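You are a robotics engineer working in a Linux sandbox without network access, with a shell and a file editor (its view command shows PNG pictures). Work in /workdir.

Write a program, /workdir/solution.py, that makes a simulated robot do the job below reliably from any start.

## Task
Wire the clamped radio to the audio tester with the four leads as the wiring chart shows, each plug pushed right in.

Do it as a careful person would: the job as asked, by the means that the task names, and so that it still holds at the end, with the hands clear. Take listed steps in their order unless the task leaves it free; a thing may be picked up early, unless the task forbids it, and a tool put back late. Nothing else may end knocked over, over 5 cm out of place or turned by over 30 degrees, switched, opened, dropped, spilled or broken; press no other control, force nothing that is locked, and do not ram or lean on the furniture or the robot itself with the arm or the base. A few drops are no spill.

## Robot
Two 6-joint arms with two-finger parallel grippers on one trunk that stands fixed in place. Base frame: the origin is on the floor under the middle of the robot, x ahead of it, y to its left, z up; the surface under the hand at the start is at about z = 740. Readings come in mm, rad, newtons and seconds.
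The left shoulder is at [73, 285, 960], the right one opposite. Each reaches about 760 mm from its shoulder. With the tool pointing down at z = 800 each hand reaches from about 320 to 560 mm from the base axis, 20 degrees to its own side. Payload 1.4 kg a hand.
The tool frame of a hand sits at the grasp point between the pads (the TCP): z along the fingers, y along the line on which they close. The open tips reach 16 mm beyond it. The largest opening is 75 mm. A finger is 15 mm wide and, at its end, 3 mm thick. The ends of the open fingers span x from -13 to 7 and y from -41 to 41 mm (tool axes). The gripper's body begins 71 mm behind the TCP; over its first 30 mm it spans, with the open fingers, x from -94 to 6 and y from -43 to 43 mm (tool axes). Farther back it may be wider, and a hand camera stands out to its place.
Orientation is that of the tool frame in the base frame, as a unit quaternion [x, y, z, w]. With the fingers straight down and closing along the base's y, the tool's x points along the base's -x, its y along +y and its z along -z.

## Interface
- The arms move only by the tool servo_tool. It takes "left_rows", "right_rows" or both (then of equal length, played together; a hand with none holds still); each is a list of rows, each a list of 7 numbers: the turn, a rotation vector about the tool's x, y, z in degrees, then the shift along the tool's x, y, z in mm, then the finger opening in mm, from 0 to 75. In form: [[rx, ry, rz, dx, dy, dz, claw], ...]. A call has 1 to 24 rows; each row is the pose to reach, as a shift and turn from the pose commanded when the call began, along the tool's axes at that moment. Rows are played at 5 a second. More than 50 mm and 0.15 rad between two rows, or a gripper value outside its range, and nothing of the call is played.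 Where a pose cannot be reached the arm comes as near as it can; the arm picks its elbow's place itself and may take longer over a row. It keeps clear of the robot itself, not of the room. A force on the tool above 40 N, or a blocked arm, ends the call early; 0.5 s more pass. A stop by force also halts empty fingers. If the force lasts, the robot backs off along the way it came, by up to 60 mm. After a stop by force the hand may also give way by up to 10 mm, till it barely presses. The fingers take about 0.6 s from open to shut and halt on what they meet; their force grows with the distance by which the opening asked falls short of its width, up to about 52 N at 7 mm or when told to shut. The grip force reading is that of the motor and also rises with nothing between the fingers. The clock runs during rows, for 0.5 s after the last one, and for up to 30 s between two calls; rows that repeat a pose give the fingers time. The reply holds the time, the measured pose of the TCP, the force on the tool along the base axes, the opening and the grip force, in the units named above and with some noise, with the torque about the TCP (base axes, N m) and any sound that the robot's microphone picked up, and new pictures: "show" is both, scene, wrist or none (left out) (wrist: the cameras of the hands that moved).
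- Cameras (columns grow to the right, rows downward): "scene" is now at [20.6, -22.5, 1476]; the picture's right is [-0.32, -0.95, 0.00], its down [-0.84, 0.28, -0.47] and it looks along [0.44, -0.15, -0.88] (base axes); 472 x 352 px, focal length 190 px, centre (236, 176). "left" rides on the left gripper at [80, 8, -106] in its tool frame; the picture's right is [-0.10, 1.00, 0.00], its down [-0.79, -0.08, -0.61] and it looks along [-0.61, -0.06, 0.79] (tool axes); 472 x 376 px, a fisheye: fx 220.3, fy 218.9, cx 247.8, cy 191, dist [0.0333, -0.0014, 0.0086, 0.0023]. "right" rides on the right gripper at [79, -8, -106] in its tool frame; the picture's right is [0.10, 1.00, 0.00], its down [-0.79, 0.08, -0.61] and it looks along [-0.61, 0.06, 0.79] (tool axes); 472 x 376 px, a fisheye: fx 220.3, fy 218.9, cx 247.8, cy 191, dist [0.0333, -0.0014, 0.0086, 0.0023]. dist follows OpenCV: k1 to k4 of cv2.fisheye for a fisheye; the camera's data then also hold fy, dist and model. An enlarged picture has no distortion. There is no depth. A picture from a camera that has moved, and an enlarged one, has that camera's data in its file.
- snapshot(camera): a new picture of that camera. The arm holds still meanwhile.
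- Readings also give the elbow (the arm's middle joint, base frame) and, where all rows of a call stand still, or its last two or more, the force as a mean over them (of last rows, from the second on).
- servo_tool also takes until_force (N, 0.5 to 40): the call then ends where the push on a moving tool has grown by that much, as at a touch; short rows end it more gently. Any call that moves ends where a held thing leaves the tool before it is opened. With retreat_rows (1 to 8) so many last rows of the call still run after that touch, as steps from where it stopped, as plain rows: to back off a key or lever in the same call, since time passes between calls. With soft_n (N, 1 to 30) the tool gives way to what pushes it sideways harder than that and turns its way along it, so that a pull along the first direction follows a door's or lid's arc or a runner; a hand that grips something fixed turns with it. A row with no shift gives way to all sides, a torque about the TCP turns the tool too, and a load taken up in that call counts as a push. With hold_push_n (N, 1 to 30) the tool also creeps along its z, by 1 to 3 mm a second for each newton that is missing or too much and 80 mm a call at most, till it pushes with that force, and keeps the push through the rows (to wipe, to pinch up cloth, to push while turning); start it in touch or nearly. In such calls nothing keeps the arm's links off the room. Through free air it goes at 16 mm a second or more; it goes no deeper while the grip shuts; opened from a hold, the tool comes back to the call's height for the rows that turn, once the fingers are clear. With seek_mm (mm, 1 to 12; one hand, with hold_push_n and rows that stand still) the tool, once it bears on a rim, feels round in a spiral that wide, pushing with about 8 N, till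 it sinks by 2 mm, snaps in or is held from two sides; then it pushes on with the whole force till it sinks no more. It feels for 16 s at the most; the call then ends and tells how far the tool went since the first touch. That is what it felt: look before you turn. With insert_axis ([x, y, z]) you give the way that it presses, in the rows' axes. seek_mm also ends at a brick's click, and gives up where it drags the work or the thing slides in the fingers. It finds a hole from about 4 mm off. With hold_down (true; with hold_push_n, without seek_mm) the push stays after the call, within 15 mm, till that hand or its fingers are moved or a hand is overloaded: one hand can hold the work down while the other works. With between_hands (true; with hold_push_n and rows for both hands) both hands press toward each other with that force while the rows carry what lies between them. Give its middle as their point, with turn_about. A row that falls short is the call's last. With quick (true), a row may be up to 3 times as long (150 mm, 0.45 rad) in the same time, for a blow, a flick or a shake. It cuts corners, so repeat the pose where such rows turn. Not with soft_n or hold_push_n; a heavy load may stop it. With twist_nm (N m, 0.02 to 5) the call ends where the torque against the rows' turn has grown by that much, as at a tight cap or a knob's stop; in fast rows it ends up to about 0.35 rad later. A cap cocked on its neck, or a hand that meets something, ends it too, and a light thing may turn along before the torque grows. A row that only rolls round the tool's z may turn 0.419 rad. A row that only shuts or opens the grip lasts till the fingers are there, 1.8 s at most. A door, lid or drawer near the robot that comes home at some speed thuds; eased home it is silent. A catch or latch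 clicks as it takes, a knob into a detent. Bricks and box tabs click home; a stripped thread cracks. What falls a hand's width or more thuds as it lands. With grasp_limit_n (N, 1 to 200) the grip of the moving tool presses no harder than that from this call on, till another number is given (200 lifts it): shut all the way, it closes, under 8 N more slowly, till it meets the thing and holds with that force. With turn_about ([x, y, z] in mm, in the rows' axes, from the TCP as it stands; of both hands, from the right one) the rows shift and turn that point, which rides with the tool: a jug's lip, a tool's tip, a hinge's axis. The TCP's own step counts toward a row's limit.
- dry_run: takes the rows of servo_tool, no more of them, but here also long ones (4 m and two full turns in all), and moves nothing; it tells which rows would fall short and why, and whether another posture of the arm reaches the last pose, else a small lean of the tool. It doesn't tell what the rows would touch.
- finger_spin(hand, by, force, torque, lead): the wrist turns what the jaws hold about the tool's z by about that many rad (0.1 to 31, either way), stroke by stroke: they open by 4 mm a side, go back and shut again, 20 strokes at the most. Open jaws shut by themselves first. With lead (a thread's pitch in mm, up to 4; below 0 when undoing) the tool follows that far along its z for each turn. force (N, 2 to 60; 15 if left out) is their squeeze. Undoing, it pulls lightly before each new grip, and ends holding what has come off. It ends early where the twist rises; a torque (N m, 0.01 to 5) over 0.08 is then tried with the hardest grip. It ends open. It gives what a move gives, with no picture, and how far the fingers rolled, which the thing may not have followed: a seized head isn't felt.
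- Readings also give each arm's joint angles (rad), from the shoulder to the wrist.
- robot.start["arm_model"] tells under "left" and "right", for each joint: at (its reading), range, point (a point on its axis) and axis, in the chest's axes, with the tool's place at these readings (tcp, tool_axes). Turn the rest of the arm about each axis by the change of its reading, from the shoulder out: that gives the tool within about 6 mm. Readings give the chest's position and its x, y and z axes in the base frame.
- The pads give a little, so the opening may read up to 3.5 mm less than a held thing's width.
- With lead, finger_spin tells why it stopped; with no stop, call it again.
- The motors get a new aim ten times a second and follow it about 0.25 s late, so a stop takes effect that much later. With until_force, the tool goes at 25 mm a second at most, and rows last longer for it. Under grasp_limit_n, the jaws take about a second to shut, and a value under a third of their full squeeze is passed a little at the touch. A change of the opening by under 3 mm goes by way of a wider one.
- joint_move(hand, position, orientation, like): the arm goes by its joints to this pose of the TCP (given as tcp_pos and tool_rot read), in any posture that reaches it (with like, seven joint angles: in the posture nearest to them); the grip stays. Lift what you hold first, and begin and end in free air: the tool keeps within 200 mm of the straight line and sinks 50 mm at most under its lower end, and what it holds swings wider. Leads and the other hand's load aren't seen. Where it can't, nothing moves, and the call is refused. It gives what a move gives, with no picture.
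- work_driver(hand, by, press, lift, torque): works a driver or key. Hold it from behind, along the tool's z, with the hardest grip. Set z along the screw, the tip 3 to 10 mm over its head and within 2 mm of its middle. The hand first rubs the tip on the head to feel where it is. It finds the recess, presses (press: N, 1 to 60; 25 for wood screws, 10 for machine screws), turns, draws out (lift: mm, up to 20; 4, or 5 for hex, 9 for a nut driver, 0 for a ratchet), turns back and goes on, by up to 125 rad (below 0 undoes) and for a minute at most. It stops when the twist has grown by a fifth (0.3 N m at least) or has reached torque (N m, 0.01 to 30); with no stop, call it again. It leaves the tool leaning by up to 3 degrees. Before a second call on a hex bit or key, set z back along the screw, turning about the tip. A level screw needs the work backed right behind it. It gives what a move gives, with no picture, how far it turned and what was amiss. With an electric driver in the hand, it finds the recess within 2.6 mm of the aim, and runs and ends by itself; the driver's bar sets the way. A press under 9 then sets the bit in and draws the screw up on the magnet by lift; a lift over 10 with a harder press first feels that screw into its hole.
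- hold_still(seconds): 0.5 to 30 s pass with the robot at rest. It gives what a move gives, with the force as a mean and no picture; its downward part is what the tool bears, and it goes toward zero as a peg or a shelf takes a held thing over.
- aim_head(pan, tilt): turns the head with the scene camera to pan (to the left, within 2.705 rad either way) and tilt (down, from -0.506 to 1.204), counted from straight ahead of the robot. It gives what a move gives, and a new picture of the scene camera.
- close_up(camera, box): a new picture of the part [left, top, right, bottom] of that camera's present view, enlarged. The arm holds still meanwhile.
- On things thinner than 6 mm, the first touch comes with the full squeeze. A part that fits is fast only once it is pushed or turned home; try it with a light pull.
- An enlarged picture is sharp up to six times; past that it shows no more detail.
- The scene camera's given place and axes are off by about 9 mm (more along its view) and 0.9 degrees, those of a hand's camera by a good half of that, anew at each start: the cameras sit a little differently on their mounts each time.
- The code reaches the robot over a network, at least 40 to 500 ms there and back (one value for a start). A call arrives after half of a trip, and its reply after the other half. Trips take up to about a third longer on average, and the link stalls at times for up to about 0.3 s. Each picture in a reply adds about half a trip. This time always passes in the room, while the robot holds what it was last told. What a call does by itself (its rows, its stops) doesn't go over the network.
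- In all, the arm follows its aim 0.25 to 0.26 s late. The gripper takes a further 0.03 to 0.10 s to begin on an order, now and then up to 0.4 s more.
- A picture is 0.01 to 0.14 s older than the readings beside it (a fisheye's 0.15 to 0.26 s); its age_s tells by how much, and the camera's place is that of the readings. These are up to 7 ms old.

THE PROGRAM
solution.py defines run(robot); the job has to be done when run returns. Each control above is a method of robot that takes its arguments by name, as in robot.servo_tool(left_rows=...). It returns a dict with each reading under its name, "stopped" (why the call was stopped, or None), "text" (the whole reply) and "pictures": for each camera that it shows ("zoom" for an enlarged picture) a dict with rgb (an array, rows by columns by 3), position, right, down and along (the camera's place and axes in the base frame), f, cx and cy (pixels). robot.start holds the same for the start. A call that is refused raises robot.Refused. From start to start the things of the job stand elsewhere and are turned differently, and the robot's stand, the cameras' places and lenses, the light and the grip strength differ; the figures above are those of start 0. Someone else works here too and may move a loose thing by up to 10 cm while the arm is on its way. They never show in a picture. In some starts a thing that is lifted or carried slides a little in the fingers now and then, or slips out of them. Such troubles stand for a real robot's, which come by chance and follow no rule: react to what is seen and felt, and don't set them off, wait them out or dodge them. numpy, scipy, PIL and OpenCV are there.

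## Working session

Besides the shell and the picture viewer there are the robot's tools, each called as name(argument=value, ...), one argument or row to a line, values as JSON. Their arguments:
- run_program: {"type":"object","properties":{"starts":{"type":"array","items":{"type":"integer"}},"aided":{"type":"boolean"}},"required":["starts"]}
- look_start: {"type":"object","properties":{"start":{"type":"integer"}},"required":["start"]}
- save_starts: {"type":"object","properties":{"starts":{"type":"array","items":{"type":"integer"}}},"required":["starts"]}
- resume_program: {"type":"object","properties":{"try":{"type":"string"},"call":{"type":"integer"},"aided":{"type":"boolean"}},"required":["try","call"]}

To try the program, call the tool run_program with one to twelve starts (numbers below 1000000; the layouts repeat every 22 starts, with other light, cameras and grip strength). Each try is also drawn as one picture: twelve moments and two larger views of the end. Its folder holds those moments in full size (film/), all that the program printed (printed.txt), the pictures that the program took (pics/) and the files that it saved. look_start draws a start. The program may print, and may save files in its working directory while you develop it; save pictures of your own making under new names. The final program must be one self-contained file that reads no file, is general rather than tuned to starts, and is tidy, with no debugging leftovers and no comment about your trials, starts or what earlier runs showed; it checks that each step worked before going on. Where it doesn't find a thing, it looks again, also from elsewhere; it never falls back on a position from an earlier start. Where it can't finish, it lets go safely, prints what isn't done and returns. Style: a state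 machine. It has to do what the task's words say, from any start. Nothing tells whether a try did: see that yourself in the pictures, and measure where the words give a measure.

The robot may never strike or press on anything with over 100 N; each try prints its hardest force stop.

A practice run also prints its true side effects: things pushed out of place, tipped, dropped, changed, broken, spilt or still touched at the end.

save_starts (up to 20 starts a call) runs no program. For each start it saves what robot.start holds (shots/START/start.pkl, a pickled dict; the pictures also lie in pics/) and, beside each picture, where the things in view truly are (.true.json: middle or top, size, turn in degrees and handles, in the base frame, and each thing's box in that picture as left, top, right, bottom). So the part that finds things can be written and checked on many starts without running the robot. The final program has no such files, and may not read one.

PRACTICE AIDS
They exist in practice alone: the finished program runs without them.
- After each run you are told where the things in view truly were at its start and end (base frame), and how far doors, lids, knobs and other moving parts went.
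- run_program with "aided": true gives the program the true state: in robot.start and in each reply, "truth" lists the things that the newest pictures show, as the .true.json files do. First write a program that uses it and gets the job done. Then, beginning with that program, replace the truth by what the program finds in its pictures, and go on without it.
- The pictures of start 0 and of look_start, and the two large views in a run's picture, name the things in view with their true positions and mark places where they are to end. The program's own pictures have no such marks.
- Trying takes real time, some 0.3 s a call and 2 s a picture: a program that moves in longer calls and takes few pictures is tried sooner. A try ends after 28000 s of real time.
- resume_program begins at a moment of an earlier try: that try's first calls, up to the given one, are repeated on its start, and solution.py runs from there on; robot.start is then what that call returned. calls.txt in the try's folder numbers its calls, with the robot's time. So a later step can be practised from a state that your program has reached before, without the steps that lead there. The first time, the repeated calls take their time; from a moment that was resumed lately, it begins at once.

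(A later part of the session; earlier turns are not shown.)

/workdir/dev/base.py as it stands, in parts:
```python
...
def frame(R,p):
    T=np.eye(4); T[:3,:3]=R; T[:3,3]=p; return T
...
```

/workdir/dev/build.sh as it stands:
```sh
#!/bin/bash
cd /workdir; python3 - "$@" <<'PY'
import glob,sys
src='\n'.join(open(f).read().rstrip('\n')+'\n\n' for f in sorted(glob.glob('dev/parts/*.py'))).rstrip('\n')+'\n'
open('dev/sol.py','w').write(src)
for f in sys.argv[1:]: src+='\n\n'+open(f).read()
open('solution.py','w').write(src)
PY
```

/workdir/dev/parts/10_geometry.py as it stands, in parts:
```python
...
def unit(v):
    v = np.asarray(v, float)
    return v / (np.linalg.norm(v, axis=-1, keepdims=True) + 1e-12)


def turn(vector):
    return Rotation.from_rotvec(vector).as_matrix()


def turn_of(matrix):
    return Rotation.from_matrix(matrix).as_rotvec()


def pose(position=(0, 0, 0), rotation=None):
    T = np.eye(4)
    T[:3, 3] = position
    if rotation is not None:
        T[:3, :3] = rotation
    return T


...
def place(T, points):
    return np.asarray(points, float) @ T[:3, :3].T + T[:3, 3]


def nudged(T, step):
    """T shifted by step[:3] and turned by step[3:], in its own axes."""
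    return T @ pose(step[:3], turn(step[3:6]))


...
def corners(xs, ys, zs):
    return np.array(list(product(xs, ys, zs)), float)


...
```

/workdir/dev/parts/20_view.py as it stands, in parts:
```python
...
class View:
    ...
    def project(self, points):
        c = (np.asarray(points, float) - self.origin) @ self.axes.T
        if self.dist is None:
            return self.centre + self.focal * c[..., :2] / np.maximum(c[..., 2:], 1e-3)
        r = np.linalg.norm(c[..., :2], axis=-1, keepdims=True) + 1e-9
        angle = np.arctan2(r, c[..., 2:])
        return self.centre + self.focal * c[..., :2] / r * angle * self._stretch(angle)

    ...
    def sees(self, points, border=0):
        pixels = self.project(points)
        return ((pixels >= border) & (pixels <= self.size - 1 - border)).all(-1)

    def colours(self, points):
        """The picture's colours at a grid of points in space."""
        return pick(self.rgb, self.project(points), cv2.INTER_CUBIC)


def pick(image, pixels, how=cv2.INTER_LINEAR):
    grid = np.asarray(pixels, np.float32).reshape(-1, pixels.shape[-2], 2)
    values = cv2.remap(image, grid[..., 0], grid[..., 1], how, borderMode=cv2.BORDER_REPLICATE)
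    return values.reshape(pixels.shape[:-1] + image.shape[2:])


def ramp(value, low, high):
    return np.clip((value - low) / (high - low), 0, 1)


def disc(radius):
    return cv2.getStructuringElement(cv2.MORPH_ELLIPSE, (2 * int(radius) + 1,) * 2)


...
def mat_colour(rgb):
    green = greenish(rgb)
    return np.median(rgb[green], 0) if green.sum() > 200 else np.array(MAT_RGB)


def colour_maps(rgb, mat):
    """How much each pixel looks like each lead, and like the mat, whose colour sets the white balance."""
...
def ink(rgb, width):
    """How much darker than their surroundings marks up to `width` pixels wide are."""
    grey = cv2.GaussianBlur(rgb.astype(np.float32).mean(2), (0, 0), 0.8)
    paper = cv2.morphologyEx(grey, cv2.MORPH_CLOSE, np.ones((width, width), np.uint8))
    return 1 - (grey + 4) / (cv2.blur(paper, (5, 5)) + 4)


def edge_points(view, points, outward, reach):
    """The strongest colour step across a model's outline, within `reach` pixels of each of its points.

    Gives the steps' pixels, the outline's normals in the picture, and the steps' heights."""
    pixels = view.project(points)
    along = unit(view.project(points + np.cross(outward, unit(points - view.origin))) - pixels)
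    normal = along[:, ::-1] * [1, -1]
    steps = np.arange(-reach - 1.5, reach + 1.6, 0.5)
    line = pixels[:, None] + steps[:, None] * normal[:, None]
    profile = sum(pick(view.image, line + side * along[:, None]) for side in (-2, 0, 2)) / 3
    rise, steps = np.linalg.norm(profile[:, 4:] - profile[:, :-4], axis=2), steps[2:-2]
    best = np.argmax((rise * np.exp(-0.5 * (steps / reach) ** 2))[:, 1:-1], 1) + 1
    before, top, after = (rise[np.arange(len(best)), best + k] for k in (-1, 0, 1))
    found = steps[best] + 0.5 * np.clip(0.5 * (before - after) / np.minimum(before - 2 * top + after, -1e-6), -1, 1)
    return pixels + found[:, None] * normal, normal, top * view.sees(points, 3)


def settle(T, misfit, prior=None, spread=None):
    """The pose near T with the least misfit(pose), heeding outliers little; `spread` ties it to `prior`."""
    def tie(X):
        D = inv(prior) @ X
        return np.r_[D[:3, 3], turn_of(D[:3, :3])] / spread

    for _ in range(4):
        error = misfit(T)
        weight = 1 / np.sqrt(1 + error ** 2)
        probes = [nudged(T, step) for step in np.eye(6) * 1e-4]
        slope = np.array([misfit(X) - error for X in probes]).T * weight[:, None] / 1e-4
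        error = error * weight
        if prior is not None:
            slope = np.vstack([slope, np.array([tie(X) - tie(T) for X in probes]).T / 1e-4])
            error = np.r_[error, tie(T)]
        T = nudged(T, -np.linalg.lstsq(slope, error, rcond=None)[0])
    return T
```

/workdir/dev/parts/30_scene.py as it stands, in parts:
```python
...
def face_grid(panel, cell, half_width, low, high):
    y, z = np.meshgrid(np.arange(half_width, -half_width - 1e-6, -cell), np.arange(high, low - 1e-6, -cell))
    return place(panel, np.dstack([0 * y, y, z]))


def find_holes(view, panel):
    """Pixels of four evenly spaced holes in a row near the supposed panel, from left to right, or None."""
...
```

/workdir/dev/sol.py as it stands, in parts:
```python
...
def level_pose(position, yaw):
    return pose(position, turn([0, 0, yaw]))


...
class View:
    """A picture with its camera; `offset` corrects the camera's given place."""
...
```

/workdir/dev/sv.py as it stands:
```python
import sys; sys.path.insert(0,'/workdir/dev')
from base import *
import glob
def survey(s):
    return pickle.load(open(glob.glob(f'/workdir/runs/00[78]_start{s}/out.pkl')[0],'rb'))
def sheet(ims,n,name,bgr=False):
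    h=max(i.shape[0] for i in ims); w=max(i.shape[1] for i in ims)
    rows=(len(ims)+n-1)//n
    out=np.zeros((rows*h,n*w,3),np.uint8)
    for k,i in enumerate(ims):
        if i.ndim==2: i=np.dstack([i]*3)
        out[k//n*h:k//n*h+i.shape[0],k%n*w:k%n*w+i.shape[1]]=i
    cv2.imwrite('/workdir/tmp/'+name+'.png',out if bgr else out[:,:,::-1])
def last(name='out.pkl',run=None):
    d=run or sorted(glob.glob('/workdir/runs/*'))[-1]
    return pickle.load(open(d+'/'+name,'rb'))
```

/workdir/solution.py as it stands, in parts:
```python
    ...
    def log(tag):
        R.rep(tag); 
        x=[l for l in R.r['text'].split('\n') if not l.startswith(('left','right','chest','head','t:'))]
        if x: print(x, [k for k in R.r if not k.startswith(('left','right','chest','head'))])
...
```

View /workdir/tmp/a.png

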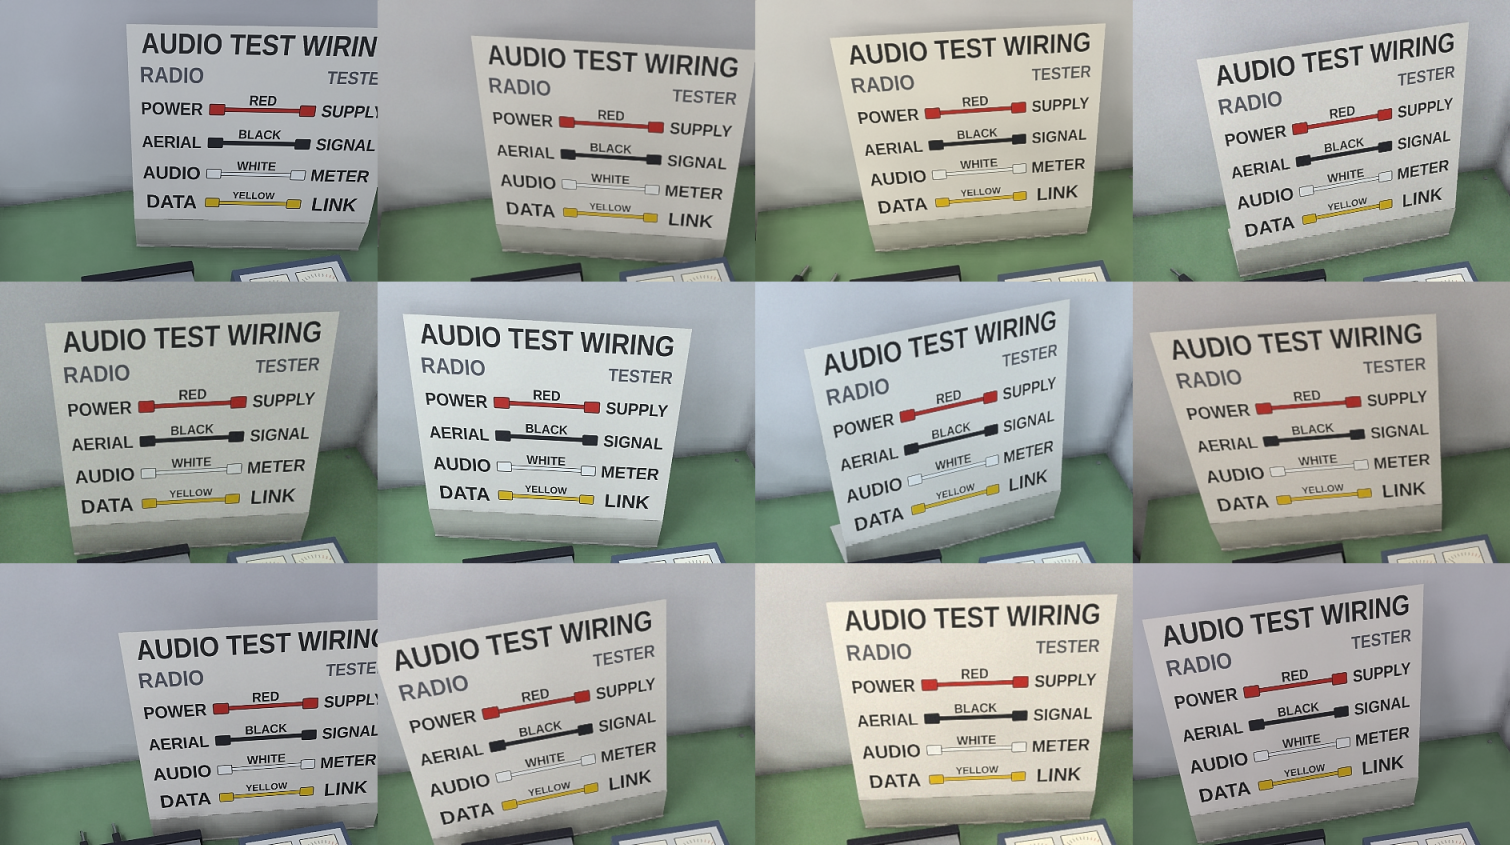

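```bash
cd /workdir; cat > dev/parts/00_head.py <<'EOF'
"""Wire the clamped radio to the audio tester as the wiring chart shows.

Lengths are in mm and angles in rad. A pose is a 4 x 4 matrix in the base frame. A plug's frame sits in the
middle of its body with x along the pin; a panel's frame sits in the middle of its row of sockets with x into
the unit.
"""
from dataclasses import dataclass
from enum import Enum, auto
from itertools import combinations, product

import cv2
import numpy as np
from numpy.linalg import inv, norm
from scipy.optimize import linear_sum_assignment
from scipy.spatial.transform import Rotation

BENCH_Z = 740.0
MAT_RGB = (112.0, 150.0, 112.0)
COLOURS = ("red", "yellow", "white", "black")
UNITS = ("radio", "tester")

PLUG_HALF = np.array([15.0, 7.5, 7.5])
PLUG_ROUNDING = 2.5
PLUG_Z = BENCH_Z + PLUG_HALF[2]
PIN_LENGTH = {"red": 10.0, "yellow": 14.0, "white": 14.0, "black": 30.0}
PIN_RADIUS = {"red": 2.75, "yellow": 1.75, "white": 1.75, "black": 3.15}

SOCKETS = np.array([[0.0, y, 0.0] for y in (63, 21, -21, -63)])
SOCKET_Z = BENCH_Z + 46.0
LABEL_Z = 14.3
FACE = {"radio": (88.4, -27.5, 21.7), "tester": (93.8, -44.6, 21.7)}        # half width, foot, top
HOUSING = {"radio": ((-4, -101, -46), (175, 101, 27)), "tester": ((0, -95, -46), (141, 95, 23))}

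FINGER = np.array([[7, 0, 16], [-3, 0, 16], [7, 3, 16], [-3, 3, 16], [7, 8, -8], [-26, 0, -8], [-26, 6, -8],
                   [7, 0, -55], [7, 20, -55], [-72, 0, -55], [-72, 20, -55]], float)     # y from the pad outward
FINGER_TIP = np.array([6.5, 1.5, 15.5])
EOF
python3 - <<'EOF'
import re
p='/workdir/dev/parts/10_geometry.py'; s=open(p).read()
s=s.replace("np.linalg.norm","norm").replace("return Rotation.from_rotvec(vector).as_matrix()","return cv2.Rodrigues(np.asarray(vector, float))[0]")
open(p,'w').write(s)
p='/workdir/dev/parts/30_scene.py'; s=open(p).read()
s=s.replace("np.linalg.norm","norm"); open(p,'w').write(s)
p='/workdir/dev/parts/20_view.py'; s=open(p).read()
s=s.replace("np.linalg.norm","norm")
a=s.index("def edge_points"); b=s.index("def settle")
s=s[:a]+'''def outline_misfit(view, T, points, outward, reach, hidden=None, inner=None):
    """Finds a model's outline within `reach` mm of where the pose T puts it.

    Gives a function that tells the misfit (mm) of each point found at a pose, and which points were found.
    `hidden` masks pixels out; in the picture `inner`, the model is brighter than what surrounds it."""
    there = place(T, points)
    scale = view.focal[0] / norm(there - view.origin, axis=1)
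    pixels = view.project(there)
    normal = unit(view.project(there + outward @ T[:3, :3].T) - pixels)
    along = unit(view.project(there + np.cross(outward @ T[:3, :3].T, there - view.origin) * 1e-3) - pixels)
    across = along[:, ::-1] * [1, -1]
    across *= np.sign((across * normal).sum(1, keepdims=True))
    width = max(2.0, reach * scale.mean())
    steps = np.arange(-width - 1.5, width + 1.6, 0.5)
    line = pixels[:, None] + steps[:, None] * across[:, None]
    profile = sum(pick(view.image, line + side * along[:, None]) for side in (-2, 0, 2)) / 3
    rise = norm(profile[:, 4:] - profile[:, :-4], axis=2) / (profile[:, 2:-2].mean(2) + 40) ** 0.5
    if inner is not None:
        fall = pick(inner, line)
        rise *= ramp(fall[:, :-4] - fall[:, 4:], 0, 0.03)
    steps = steps[2:-2]
    best = np.argmax((rise * np.exp(-0.5 * (steps / width) ** 2))[:, 1:-1], 1) + 1
    before, top, after = (rise[np.arange(len(best)), best + k] for k in (-1, 0, 1))
    step = steps[best] + 0.5 * np.clip(0.5 * (before - after) / np.minimum(before - 2 * top + after, -1e-6), -1, 1)
    good = (top > 0.6) & (top >= np.maximum(before, after)) & view.sees(there, 4)
    if hidden is not None:
        good &= pick(hidden, line).max(1) == 0
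    found, across = (pixels + step[:, None] * across)[good], (across / scale[:, None])[good]
    return lambda X: ((view.project(place(X, points[good])) - found) * across).sum(1), good


def point_misfit(view, points, pixels):
    """A function that tells, for a pose, how far (mm) a model's points appear from these pixels."""
    def misfit(X):
        there = place(X, points)
        return ((view.project(there) - pixels) / view.focal * norm(there - view.origin, axis=1)[:, None]).ravel()
    return misfit


def settle(T, misfits, prior, spread):
    """The pose near T that fits best, heeding outliers little.

    `misfits` pairs each misfit function with its noise; `spread` (mm, rad) ties the pose to `prior`."""
    def errors(X):
        D = inv(prior) @ X
        return np.concatenate([np.r_[D[:3, 3], turn_of(D[:3, :3])] / spread] + [f(X) / noise for f, noise in misfits])

    for _ in range(6):
        error = errors(T)
        weight = np.r_[np.ones(6), 1 / np.sqrt(1 + error[6:] ** 2)]
        slope = np.array([errors(nudged(T, step)) - error for step in np.eye(6) * 1e-4]).T / 1e-4
        T = nudged(T, -np.linalg.lstsq(slope * weight[:, None], error * weight, rcond=None)[0])
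    return T
'''
s=s.replace('''    def colours(self, points):''','''    def cover(self, *bodies, margin=0):
        """A mask of the pixels that convex bodies, given by their corners, cover."""
        mask = np.zeros(self.rgb.shape[:2], np.uint8)
        for body in bodies:
            cv2.fillConvexPoly(mask, cv2.convexHull(np.clip(self.project(body), -9e3, 9e3).round().astype(np.int32)), 1)
        return cv2.dilate(mask, disc(margin))

    def colours(self, points):''')
s=s.replace('''def pick(image, pixels, how=cv2.INTER_LINEAR):
    grid = np.asarray(pixels, np.float32).reshape(-1, pixels.shape[-2], 2)
''','''def pick(image, pixels, how=cv2.INTER_LINEAR):
    grid = np.asarray(pixels, np.float32).reshape(-1, pixels.shape[-2], 2)
''')
open(p,'w').write(s)
EOF
cat > dev/parts/40_plug.py <<'EOF'
# ---------------------------------------------------------------- fingers and plugs, seen from a hand

def finger_bodies(tool, gap):
    """Both fingers as convex pieces."""
    return [place(tool, (piece + [0, gap / 2, 0]) * [1, side, 1])
            for side in (1, -1) for piece in (FINGER[:7], FINGER[4:])]


def camera_offset(view, tool, gap):
    """How far the hand's camera truly lies from its given place (tool axes), judged by the fingertips, or None."""
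    maps = colour_maps(view.image, mat_colour(view.rgb))
    dark = (view.image.max(2) < 0.75 * mat_colour(view.rgb)[1]) & (maps["mat"] < 0.5)
    labels = cv2.connectedComponents(cv2.morphologyEx(dark.astype(np.uint8), cv2.MORPH_OPEN, disc(2)))[1]
    rows, sums = [], []
    for side in (1, -1):
        tip = (FINGER_TIP + [0, gap / 2, 0]) * [1, side, 1]
        end, root = view.project(place(tool, [tip, tip + [0, 2 * side, -18]]))
        near = np.zeros(labels.shape, np.uint8)
        cv2.circle(near, tuple(int(v) for v in root), int(1.2 * norm(end - root)), 1, -1)
        finger = np.argwhere(labels == np.bincount(labels[(near > 0) & (labels > 0)], minlength=1).argmax())[:, ::-1]
        finger = finger[norm(finger - end, axis=1) < 1.5 * norm(end - root)]
        if len(finger) < 100:
            return None
        forward = finger @ unit(end - root)
        ray = view.ray(finger[forward > forward.max() - 3].mean(0)) @ tool[:3, :3]
        rows.append(np.eye(3) - np.outer(ray, ray))
        sums.append(rows[-1] @ (tip - place(inv(tool), view.origin)))
    offset = np.linalg.lstsq(np.vstack(rows), np.concatenate(sums), rcond=None)[0]
    return offset if norm(offset) < 16 and norm(np.vstack(rows) @ offset - np.concatenate(sums)) < 1.5 else None


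def plug_body(T):
    return place(T, corners(*zip(-PLUG_HALF, PLUG_HALF)))


def plug_outline(T, eye):
    """Points on the body's outline as seen from `eye`, and the outward directions there, in the plug's frame."""
    eye = place(inv(T), eye)
    plane = np.linalg.svd(eye[None])[2][1:].T * norm(eye)
    core = corners(*zip(PLUG_ROUNDING - PLUG_HALF, PLUG_HALF - PLUG_ROUNDING))
    hull = core[cv2.convexHull((unit(core - eye) @ plane).astype(np.float32), returnPoints=False)[:, 0]]
    points, outward = [], []
    for a, b in zip(hull, np.roll(hull, -1, 0)):
        normal = unit(np.cross(b - a, a - eye))
        normal *= np.sign(normal @ a)
        count = int(norm((unit(b - eye) - unit(a - eye)) @ plane)) + 1
        points.extend(np.linspace(a, b, count) + normal * PLUG_ROUNDING)
        outward.extend([normal] * count)
    points, outward = np.array(points), np.array(outward)
    cable = unit(np.linspace([-18, 0, 0], [-45, 0, -4], 12) - eye) @ plane
    free = norm((unit(points - eye) @ plane)[:, None] - cable, axis=2).min(1) > 3.4
    return points[free], outward[free]


class PlugFinder:
    """Finds a plug of one colour in a picture by the colour and the outline of its body."""

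    def __init__(self, view, colour):
        self.view = view
        self.fill = colour_maps(view.image, mat_colour(view.rgb))[colour].astype(np.float32)
        r, g, b = np.moveaxis(np.log(view.image + 8), -1, 0)
        self.inner = {"red": r - g, "yellow": (r + g) / 2 - b, "white": np.minimum(r, b),
                      "black": -np.maximum(r, g)}[colour]

    def scores(self, T, shifts, margin):
        """How well the plug fits at the pose T moved by each of these shifts, from 0 to 1."""
        points, outward = (part[::2] for part in plug_outline(T, self.view.origin))
        inside, outside, middle = (self.view.project(place(T, ring) + (shifts @ T[:3, :3].T)[:, None])
                                   for ring in (points - margin * outward, points + margin * outward, points[::2] / 2))
        edge = ramp(pick(self.inner, inside) - pick(self.inner, outside), 0.03, 0.3) * pick(self.fill, inside)
        return (0.7 * edge.mean(1) + 0.3 * pick(self.fill, middle).mean(1)) * self.view.sees(place(T, shifts), 10)

    def search(self, guess, shifts, turns):
        """The best fitting pose among these shifts and turns of a guess."""
        found = []
        for vector in turns:
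            T = guess @ pose(rotation=turn(vector))
            local = shifts @ turn(vector)
            scores = self.scores(T, local, 1.5) - 0.001 * norm(shifts, axis=1) - 0.05 * norm(vector)
            found.append((scores.max(), T @ pose(local[scores.argmax()])))
        return max(found, key=lambda item: item[0])[1]

    def fit(self, T, prior, spread):
        """The pose refined on the outline, and the share of the outline that was found there."""
        for reach in (2.5, 1.8, 1.2, 0.8):
            points, outward = plug_outline(T, self.view.origin)
            misfit, _ = outline_misfit(self.view, T, points, outward, reach, inner=self.inner)
            T = settle(T, [(misfit, 0.2 + 0.25 * reach)], prior, spread)
        return T, (np.abs(misfit(T)) < 0.5).sum() / len(points)

    def has_cable(self, T):
        """Whether the cable leaves the end that the pose takes for the rear."""
        rear, front = (pick(self.fill, self.view.project(place(T, corners(way * np.arange(22, 32, 2), range(-4, 5), [0])))
                            .reshape(5, 9, 2)).max(1).mean() for way in (-1, 1))
        return rear > 0.5 or rear > front

    def on_bench(self, guess, radius):
        """A lying plug within `radius` of a guess: its pose, or None."""
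        steps = np.arange(-radius, radius + 1, 2.0)
        T = self.search(guess, corners(steps, steps, [0]), corners([0], [0], np.radians(np.arange(-24, 25, 8))))
        T, share = self.fit(T, T, [10, 10, 8, 0.06, 0.08, 0.2])
        self.quality = share, self.scores(T, np.zeros((1, 3)), 1.2)[0]
        return T if share > 0.55 and self.quality[1] > 0.55 else None

    def in_hand(self, guess):
        """A plug between the fingers, which fix all but its place and pitch: its pose, or None."""
        T = self.search(guess, corners(np.arange(-10, 11.0), [0], np.arange(-6, 7.0)),
                        corners([0], np.radians(np.arange(-12, 13, 6)), [0]))
        T, share = self.fit(T, guess, [5, 0.7, 5, 0.015, 0.1, 0.015])
        self.quality = share, self.scores(T, np.zeros((1, 3)), 1.2)[0]
        return T if share > 0.4 else None
EOF
cat > dev/parts/45_panel.py <<'EOF'
# ---------------------------------------------------------------- panels, seen from a hand

class Panel:
    """The front of a unit. Its labels and holes are learnt from one picture and tracked in later ones."""
    CELL = 0.4
    HALF_WIDTH, LOW, HIGH = 86.0, -8.0, 20.0
    SPREAD = np.array([30, 30, 30, 0.06, 0.06, 0.06])

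    def __init__(self, name, T):
        self.name, self.pose = name, T
        self.marks = None
        self.patches = []
        half, foot, top = FACE[name]
        ys, zs = np.linspace(4 - half, half - 4, 40), np.linspace(foot + 4, top - 4, 10)
        edges = ((corners([0], ys, [top]), [0, 0, 1]), (corners([0], ys, [foot]), [0, 0, -1]),
                 (corners([0], [half], zs), [0, 1, 0]), (corners([0], [-half], zs), [0, -1, 0]))
        self.rim = np.vstack([points for points, _ in edges])
        self.outward = np.vstack([np.tile(way, (len(points), 1)) for points, way in edges]).astype(float)

    def _ink(self, view, T, margin=0.0):
        grid = face_grid(T, self.CELL, self.HALF_WIDTH + margin, self.LOW - margin, self.HIGH + margin)
        return ink(view.colours(grid), int(11 / self.CELL)), grid

    def _point(self, row, column):
        return [0.0, self.HALF_WIDTH - column * self.CELL, self.HIGH - row * self.CELL]

    def learn(self, view, hidden):
        """Fits the pose to the four holes and the rim and keeps the face's marks; gives the pose as seen, or None."""
        pixels = find_holes(view, self.pose)
        if pixels is None:
            return None
        holes = point_misfit(view, SOCKETS, pixels)
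        T = settle(self.pose, [(holes, 20)], self.pose, [200, 200, 200, 0.002, 0.002, 0.002])
        T = settle(T, [(holes, 0.2)], self.pose, self.SPREAD)
        for reach in (4, 2, 1):
            rim, _ = outline_misfit(view, T, self.rim, self.outward, reach, hidden)
            T = settle(T, [(holes, 0.1), (rim, 0.3 + 0.2 * reach)], self.pose, self.SPREAD)
        self.marks, grid = self._ink(view, T)
        self.quality = np.abs(holes(T)).max(), (np.abs(rim(T)) < 0.6).mean()
        if self.quality[0] > 0.8 or pick(hidden, view.project(grid)).any() or not view.sees(grid).all():
            return None
        size = int(11 / self.CELL)
        spots = [(y, LABEL_Z) for y in np.arange(-80, 81, 2.5)] + [(y, 0) for y in SOCKETS[:, 1]]
        boxes = [(max(0, round((self.HIGH - z) / self.CELL) - size // 2), round((self.HALF_WIDTH - y) / self.CELL) - size // 2)
                 for y, z in spots]
        self.patches = [(row, column, size) for row, column in boxes
                        if (self.marks[row:row + size, column:column + size] > 0.25).mean() > 0.1]
        return T

    def _likeness(self, view, T, hidden, reach):
        """For each patch, how well it matches at each shift up to `reach`; nothing where it is hidden."""
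        cells = round(reach / self.CELL)
        marks, grid = self._ink(view, T, cells * self.CELL)
        blind = ((pick(hidden, view.project(grid)) > 0) | ~view.sees(grid)).astype(np.float32)
        maps = []
        for row, column, size in self.patches:
            window = np.s_[row:row + size + 2 * cells, column:column + size + 2 * cells]
            match = cv2.matchTemplate(marks[window], self.marks[row:row + size, column:column + size], cv2.TM_CCOEFF_NORMED)
            maps.append(match * (cv2.matchTemplate(blind[window], np.ones((size, size), np.float32), cv2.TM_CCORR) < 0.5))
        return np.array(maps), cells

    def track(self, view, hidden, guess, reach):
        """The pose as seen in this picture, looked for within `reach` of a guess, or None."""
        maps, cells = self._likeness(view, guess, hidden, reach)
        votes = sum(cv2.dilate(np.maximum(match - 0.5, 0) ** 2, disc(5)) for match in maps)
        row, column = np.unravel_index(cv2.GaussianBlur(votes, (0, 0), 2).argmax(), votes.shape)
        T = guess @ pose([0, (cells - column) * self.CELL, (cells - row) * self.CELL])
        for reach in (6, 3, 1.6):
            maps, cells = self._likeness(view, T, hidden, reach)
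            points, seen = [], []
            for (row, column, size), match in zip(self.patches, maps):
                down, right = np.unravel_index(match.argmax(), match.shape)
                around = match[max(down - 1, 0):down + 2, max(right - 1, 0):right + 2]
                if match.max() > 0.7 and around.shape == (3, 3) and around.all():
                    row, column = row + (size - 1) / 2, column + (size - 1) / 2
                    points.append(self._point(row, column))
                    seen.append(self._point(row + down - cells + peak(around[:, 1]), column + right - cells + peak(around[1])))
            if len(points) < 5:
                return None
            misfits = [(point_misfit(view, np.array(points), view.project(place(T, seen))), 0.15 * reach)]
            T = settle(T, misfits, guess, self.SPREAD)
            rim, _ = outline_misfit(view, T, self.rim, self.outward, 0.6 * reach, hidden)
            T = settle(T, misfits + [(rim, 0.3 * reach)], guess, self.SPREAD)
        agree = np.array(points)[norm(misfits[0][0](T).reshape(-1, 2), axis=1) < 0.6]
        self.quality = len(agree), len(points), (np.abs(rim(T)) < 0.6).sum(), len(rim(T))
        return T if len(agree) >= max(5, 0.6 * len(points)) and np.ptp(agree[:, 1]) > 25 else None

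    def labels(self):
        """The four labels' pictures, from left to right."""
        rows = np.s_[:round((self.HIGH - LABEL_Z + 5) / self.CELL)]
        middles = np.round((self.HALF_WIDTH - SOCKETS[:, 1]) / self.CELL).astype(int)
        return [self.marks[rows, middle - 51:middle + 52] for middle in middles]

    def bores(self):
        """The four holes' radii, from left to right."""
        row = round(self.HIGH / self.CELL)
        holes = [self.marks[row - 14:row + 15, middle - 14:middle + 15]
                 for middle in np.round((self.HALF_WIDTH - SOCKETS[:, 1]) / self.CELL).astype(int)]
        return np.array([np.sqrt((hole > 0.5 * hole.max()).sum() / np.pi) * self.CELL for hole in holes])


def peak(values):
    """Where the parabola through three values peaks, counted from the middle one."""
    return float(np.clip(0.5 * (values[0] - values[2]) / min(values[0] - 2 * values[1] + values[2], -1e-6), -1, 1))
EOF
bash dev/build.sh; cat runs/009_start12/solution.py | tail -32
```

```text
import sys; sys.path.insert(0,'/workdir/dev')
from base import *
def run(robot):
    S=robot.start; out={}
    R=Arm(robot,'right'); L=Arm(robot,'left')
    # fingers seen from the side by the other hand
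    R.goq(R.K.ik(frame(tool_rot(0,0),[370,-110,860]))[0],15); R.rep('R')
    q,e=L.K.ik(frame(tool_rot(-np.pi/2,0.8),[370,30,850])); print(q,e)
    L.goq(q,75); L.rep('L')
    p=L.snap(); out['side']=p; out['MR']=R.M
    out['sidez']=zoom(robot,'left',p,R.M[:3,3]+box([-60,60],[0],[-30,90]))
    for g in (0,15,30,75):
        R.play([R.C]*2,g); p=R.snap(); out[f'own{g}']=p
        out[f'ownz{g}']=zoom(robot,'right',p,R.M[:3,3]+box([0],[-30,30],[-35,35]))
    R.go(frame(tool_rot(np.pi/2,0),[370,-110,860]),30)
    p=L.snap(); out['front']=p; out['MR2']=R.M
    out['frontz']=zoom(robot,'left',p,R.M[:3,3]+box([-60,60],[0],[-30,90]))
    pickle.dump(out,open('out.pkl','wb'))
```

```bash
cd /workdir; rm -f tmp/a.png; cat > dev/draw.py <<'EOF'
import sys; sys.path.insert(0,'/workdir/dev')
from sol import *
import sol
np.set_printoptions(precision=2, suppress=True, linewidth=200)
def dots(im,px,col,k=1,r=1):
    for u in np.asarray(px).reshape(-1,2):
        if np.abs(u).max()<5000: cv2.circle(im,tuple(int(x) for x in np.round(((u+.5)*k-.5)*16)),int(r*16),col,-1,cv2.LINE_AA,4)
def big(v,k=1): return cv2.resize(v.rgb,None,fx=k,fy=k,interpolation=cv2.INTER_CUBIC)
def draw_plug(im,v,T,colour,k=1,col=(255,0,255)):
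    p,_=plug_outline(T,v.origin); dots(im,v.project(place(T,p[::2])),col,k,.9)
    dots(im,v.project(place(T,[[15+PIN_LENGTH[colour],0,0]])),(0,255,255),k,2)
def draw_panel(im,v,P,T,k=1):
    dots(im,v.project(place(T,P.rim)),(255,0,255),k,.9); dots(im,v.project(place(T,SOCKETS)),(255,128,0),k,1.6)
def draw_mask(im,m,k=1):
    cs,_=cv2.findContours(cv2.resize(m,None,fx=k,fy=k,interpolation=cv2.INTER_NEAREST),cv2.RETR_LIST,cv2.CHAIN_APPROX_NONE); cv2.drawContours(im,cs,-1,(0,160,255),1)
def six(T): return np.r_[T[:3,3],np.degrees(turn_of(T[:3,:3]))]
def tool_of(r,side): return pose(r[side+'_tcp_pos'],Rotation.from_quat(r[side+'_tool_rot']).as_matrix())
EOF
cat > tmp/t.py <<'EOF'
import sys; sys.path.insert(0,'dev')
from draw import *
from sv import last,sheet
import time
o=last(run='runs/009_start12'); ims=[]
for g in (15,30,75):
    v=View(o[f'ownz{g}']); M=o[f'own{g}']['M']; off=camera_offset(v,M,g); print(g,off)
    if off is not None: OFF=off
    v=View(o[f'ownz{g}'],M[:3,:3]@OFF) if off is not None else v
    im=big(v); draw_mask(im,v.cover(*finger_bodies(M,g))); ims.append(im)
v=View(o['own75']); print('fish',camera_offset(v,M,75)); v=View(o['own75'],M[:3,:3]@OFF);im=big(v); draw_mask(im,v.cover(*finger_bodies(M,75))); ims.append(im)
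P=last(run='runs/010_start12')
for k in range(0,12,2):
    M=P[k]['M']; v=View(P[k+1],M[:3,:3]@OFF); F=PlugFinder(v,'white'); t=time.time()
    if k<6: T=F.on_bench(level_pose([444,-215,PLUG_Z],np.radians(95)),35); 
    else:
        g=inv(M)@T; g[1,3]=0; g[:3,:3]=turn([0,-np.radians(30)+np.pi,0]) if k==6 else G[:3,:3]
        if k>6: g=G
        T=F.in_hand(M@g); G=inv(M)@T
    print(k,F.quality,None if T is None else (six(T),six(inv(M)@T@pose(rotation=turn([0,np.pi,0])))),round(time.time()-t,2))
    im=big(v); draw_plug(im,v,T,'white'); ims.append(im)
sheet(ims,4,'a')
im=cv2.imread('tmp/a.png'); cv2.imwrite('tmp/a.png',cv2.resize(im,None,fx=.8,fy=.8,interpolation=cv2.INTER_AREA))
EOF
python3 tmp/t.py
```

```text
15 [ 8.888  0.568 -6.518]
30 [ 8.658  0.718 -5.893]
75 [ 9.15   0.832 -6.999]
fish [10.048  0.771 -2.475]
0 (np.float64(0.0), np.float32(0.0)) None 0.07Traceback (most recent call last):
    m, n = a.shape[-2:]
    ^^^^
ValueError: not enough values to unpack (expected 2, got 0)

During handling of the above exception, another exception occurred:

Traceback (most recent call last):
  File "/workdir/tmp/t.py", line 21, in <module>
    im=big(v); draw_plug(im,v,T,'white'); ims.append(im)
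               ~~~~~~~~~^^^^^^^^^^^^^^^^
  File "/workdir/dev/draw.py", line 10, in draw_plug
    p,_=plug_outline(T,v.origin); dots(im,v.project(place(T,p[::2])),col,k,.9)
        ~~~~~~~~~~~~^^^^^^^^^^^^
  File "/workdir/dev/sol.py", line 434, in plug_outline
    eye = place(inv(T), eye)
                ~~~^^^
numpy.linalg.LinAlgError: 0-dimensional array given. Array must be at least two-dimensional
```

```bash
cd /workdir; sed -i "s/    im=big(v); draw_plug(im,v,T,'white'); ims.append(im)/    im=big(v); ims.append(im)\n    if T is not None: draw_plug(im,v,T,'white')/" tmp/t.py; sed -i 's/v=View(P\[k+1\],M/v=View(P[k+(k>0)],M/' tmp/t.py; python3 tmp/t.py && echo ok
```

```text
15 [ 8.888  0.568 -6.518]
30 [ 8.658  0.718 -5.893]
75 [ 9.15   0.832 -6.999]
fish [10.048  0.771 -2.475]
0 (np.float64(0.859375), np.float32(0.83243316)) (array([ 434.708, -212.66 ,  743.327,   -4.584,    4.62 ,  105.08 ]), array([53.015, -3.381, 90.83 , -1.088, 35.136, -2.436])) 0.1
2 (np.float64(0.9827586206896551), np.float32(0.62617713)) (array([ 434.537, -209.992,  744.016,   -1.854,    3.846,  104.886]), array([15.803, -4.098, 26.501, -1.555, 33.413, -1.254])) 0.07
4 (np.float64(0.8545454545454545), np.float32(0.6011588)) (array([ 433.524, -207.31 ,  742.918,   -1.41 ,    2.275,  104.909]), array([ 3.746,  0.629, 10.871, -0.907, 32.266, -1.385])) 0.07
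6 (np.float64(0.6197183098591549), np.float32(0.44968784)) (array([ 435.937, -215.321,  742.233,   56.476,  -44.707,   91.358]), array([ 11.938,   0.081,   7.724,   0.425, -33.395,  -0.227])) 0.03
8 (np.float64(0.5915492957746479), np.float32(0.35091656)) (array([ 433.923, -217.108,  785.924,   57.89 ,  -45.519,   90.661]), array([ 12.621,  -0.037,   6.866,   0.635, -34.798,  -0.687])) 0.03
10 (np.float64(0.5714285714285714), np.float32(0.5741223)) (array([ 443.966, -135.169,  774.833,   -0.079,  -69.547,    0.283]), array([ 10.   ,   0.055,   5.172,   0.481, -38.694,  -0.615])) 0.03
ok
```

View /workdir/tmp/a.png

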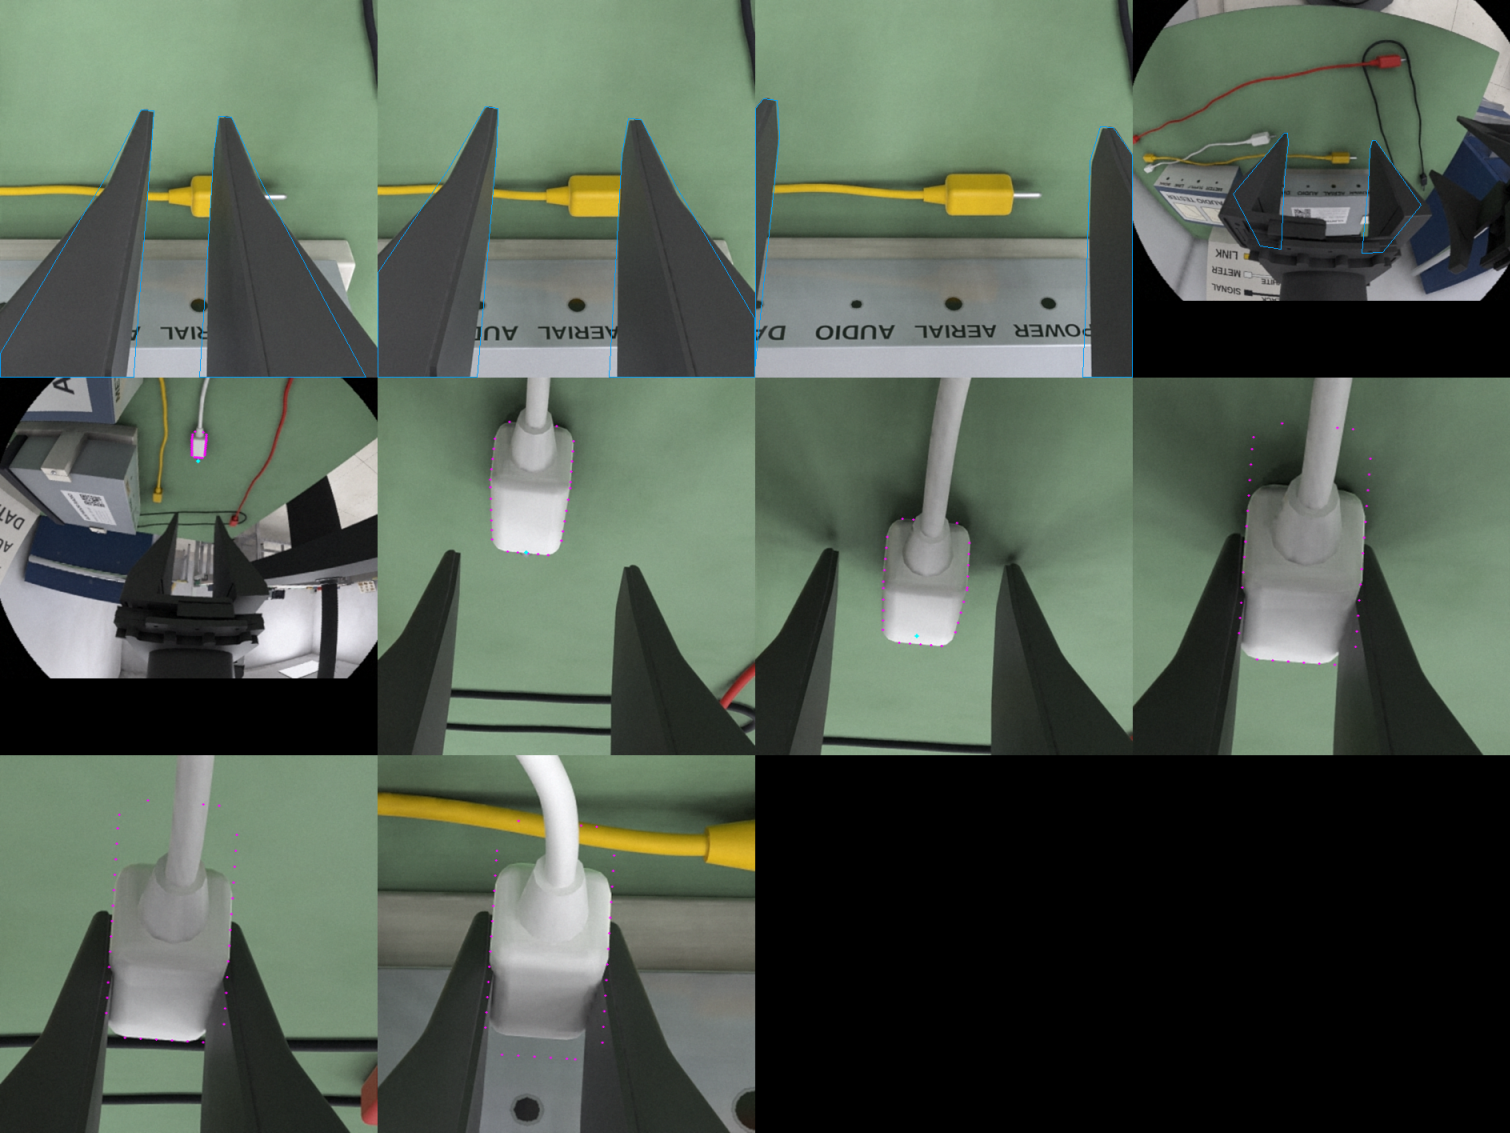

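```bash
cd /workdir; rm -f tmp/a.png; python3 - <<'EOF'
p='/workdir/dev/parts/00_head.py'; s=open(p).read()
a=s.index("FINGER = "); b=s.index("FINGER_TIP")
s=s[:a]+'''FINGER = np.array([[7, 0, 16], [-3, 0, 16], [7, 3, 16], [-3, 3, 16],            # y counts from the pad outward
                   [7, 7, -5], [7, 0, -5], [-23, 0, -5], [-23, 5, -5],
                   [7, 0, -55], [7, 25, -55], [-70, 2, -55], [-70, 25, -55]], float)
'''+s[b:]
open(p,'w').write(s)
p='/workdir/dev/parts/40_plug.py'; s=open(p).read()
s=s.replace("FINGER[:7]","FINGER[:8]"); open(p,'w').write(s)
EOF
bash dev/build.sh; cat > tmp/t.py <<'EOF'
import sys; sys.path.insert(0,'dev')
from draw import *
from sv import last,sheet
import time
ims=[]; OFF=np.array([9,.7,-6.6])
G=pose([3.7,0,10.9],turn([0,np.radians(32)+np.pi,0]))
P=last(run='runs/010_start12')[6:12]+last(run='runs/015_start12')[:6]+last(run='runs/012_start12')[:6]
for k in range(0,len(P),2):
    M=P[k]['M']; v=View(P[k+1],M[:3,:3]@OFF); F=PlugFinder(v,'white'); t=time.time()
    T=F.in_hand(M@G)
    print(k,np.array(F.quality),None if T is None else (six(inv(M)@T@pose(rotation=turn([0,np.pi,0]))),place(inv(M)@T,[29,0,0])),round(time.time()-t,2))
    im=big(v); ims.append(im); draw_mask(im,v.cover(*finger_bodies(M,14.1)))
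    if T is not None: draw_plug(im,v,T,'white')
ims=[ims[i] for i in (1,2,4,8)]
for s in (1,9,8):
    o=last(run=f'runs/011_start{s}'); yl,yr,xf=o['table']; panels={}
    for V in o['views']:
        if V['tag'] not in UNITS: continue
        M=V['p']['M']; v=View(V['z']); gap=V['r'][V['side']+'_finger_gap']; hid=v.cover(*finger_bodies(M,gap),margin=8)
        key=V['tag'],V['side']; t=time.time()
        if key not in panels:
            Pn=panels[key]=Panel(V['tag'],pose([xf+254,yl-287-250*(V['tag']=='tester'),SOCKET_Z])); 
            T=Pn.learn(v,hid*0); print(s,key,'learn',np.array(Pn.quality),None if T is None else six(T),len(Pn.patches),Pn.bores())
            if T is not None: Pn.pose=pose(T[:3,3])
        elif panels[key].patches:
            Pn=panels[key]; T=Pn.track(v,hid,Pn.pose,22); print('      track',Pn.quality,None if T is None else six(T),round(time.time()-t,2))
        if s==9 and V['side']=='right' and len(ims)<12:
            im=big(v); ims.append(im); draw_mask(im,hid)
            if T is not None: draw_panel(im,v,Pn,T)
sheet(ims,4,'a')
im=cv2.imread('tmp/a.png'); cv2.imwrite('tmp/a.png',cv2.resize(im,None,fx=.8,fy=.8,interpolation=cv2.INTER_AREA))
EOF
python3 tmp/t.py
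```

```text
0 [0.792 0.65 ] (array([ 3.498, -0.12 ,  9.029, -0.022, 41.682, -0.141]), array([-18.161,  -0.051,  28.314])) 0.03
2 [0.745 0.462] (array([ 5.186, -0.141, 10.228,  0.207, 31.171,  0.035]), array([-19.627,  -0.186,  25.239])) 0.03
4 [0.891 0.761] (array([ 4.401, -0.081, 10.475,  0.191, 33.049, -0.086]), array([-19.907,  -0.066,  26.291])) 0.03
6 [0.836 0.598] (array([ 4.418, -0.104, 10.458,  0.171, 32.779, -0.045]), array([-19.964,  -0.106,  26.159])) 0.03
8 [0.852 0.862] (array([ 3.702, -0.013, 10.446,  0.176, 32.758,  0.011]), array([-20.686,  -0.043,  26.138])) 0.03
10 [0.852 0.006] (array([ 4.574,  0.815, 10.438,  0.096, 33.091, -0.066]), array([-19.722,   0.833,  26.271])) 0.03
12 [0.782 0.788] (array([ 4.538, -0.137, 10.33 ,  0.174, 32.883, -0.132]), array([-19.815,  -0.099,  26.075])) 0.03
14 [0.745 0.893] (array([ 5.389,  0.179, 12.457,  0.43 , 45.475,  0.133]), array([-14.946,   0.037,  33.132])) 0.03
16 [0.756 0.92 ] (array([ 6.316, -0.088, 12.694,  0.342, 49.719,  0.013]), array([-12.434,  -0.164,  34.818])) 0.03
1 ('tester', 'right') learn [0.053 1.   ] [ 452.616 -208.008  796.759   -0.908   -2.373    0.992] 61 [2.301 3.324 2.279 3.77 ]
      track (24, 24, np.int64(51), 51) [ 454.099 -208.935  795.303   -0.67    -2.167    1.021] 0.16
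      track (19, 19, np.int64(41), 41) [ 455.319 -206.918  795.259   -0.751   -2.11     0.746] 0.16
      track (26, 26, np.int64(44), 45) [ 454.331 -208.655  793.906   -0.831   -1.833    1.617] 0.16
      track (17, 17, np.int64(53), 53) [ 454.85  -207.502  793.979   -0.63    -2.1      1.371] 0.15
1 ('radio', 'right') learn [0.028 1.   ] [450.841  47.052 797.652   0.142  -2.995   0.848] 62 [3.168 3.681 2.211 2.279]
      track (30, 30, np.int64(39), 40) [453.856  45.911 796.248   0.268  -2.962   0.856] 0.16
      track (25, 25, np.int64(41), 41) [454.632  47.281 796.024   0.145  -2.347   0.206] 0.16
      track (23, 23, np.int64(34), 34) [454.637  46.165 796.02    0.359  -2.054   1.725] 0.16
      track (16, 16, np.int64(34), 34) [453.078  47.388 795.495   0.331  -3.021   1.061] 0.16
1 ('radio', 'left') learn [0.054 1.   ] [448.011  38.822 783.216   0.934  -0.83   -1.315] 63 [3.255 3.701 2.245 2.279]
      track (29, 29, np.int64(52), 52) [449.329  40.262 784.613   0.694  -0.703  -1.172] 0.16
      track (27, 27, np.int64(37), 39) [450.53   38.97  783.421   0.331   0.107  -1.828] 0.16
      track (33, 33, np.int64(46), 48) [450.802  38.498 786.018   0.797  -0.492  -0.96 ] 0.16
      track (18, 18, np.int64(45), 45) [449.451  39.725 785.905   0.295  -0.548  -1.425] 0.16
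9 ('tester', 'right') learn [0.086 1.   ] None 0 [2.431 3.452 2.41  3.928]
9 ('radio', 'right') learn [0.044 1.   ] None 0 [3.301 3.79  2.312 2.323]
9 ('radio', 'left') learn [0.063 0.976] [458.745  21.942 800.505  -4.532  -5.025   0.595] 66 [3.324 3.783 2.356 2.367]
      track (29, 29, np.int64(39), 39) [460.492  25.191 795.209  -4.13   -5.226   0.925] 0.16
      track (20, 20, np.int64(40), 40) [462.438  28.339 796.816  -3.674  -4.898   0.164] 0.16
      track (25, 25, np.int64(41), 41) [457.406  23.986 791.309  -4.316  -4.668   1.06 ] 0.16
      track (7, 7, np.int64(21), 21) None 0.16
8 ('tester', 'right') learn [0.16 1.  ] [ 448.709 -308.824  798.982   -0.759   -3.959   -1.554] 66 [2.42  3.46  2.431 3.922]
      track (28, 28, np.int64(53), 53) [ 449.63  -308.22   796.673   -1.194   -3.82    -1.422] 0.16
      track (27, 27, np.int64(40), 40) [ 447.395 -304.839  796.67    -0.604   -4.086   -1.515] 0.16
      track (23, 23, np.int64(47), 47) [ 450.738 -311.446  794.275   -1.686   -3.25    -1.278] 0.17
      track (23, 23, np.int64(43), 43) [ 450.224 -308.491  795.373   -1.492   -3.812   -1.202] 0.16
8 ('radio', 'right') learn [0.07 1.  ] [444.156 -43.277 800.702   2.67   -4.586  -1.687] 65 [3.34  3.796 2.356 2.356]
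      track (30, 30, np.int64(48), 51) [446.548 -46.485 798.739   2.039  -4.639  -1.77 ] 0.16
      track (28, 28, np.int64(43), 45) [443.371 -41.878 796.198   2.39   -4.705  -1.52 ] 0.16
      track (19, 19, np.int64(31), 36) [447.618 -50.167 798.913   1.343  -3.823  -1.942] 0.16
      track (22, 22, np.int64(45), 46) [445.983 -44.667 797.415   1.68   -4.318  -1.135] 0.17
8 ('radio', 'left') learn [0.039 1.   ] None 0 [3.347 3.81  2.323 2.312]
```

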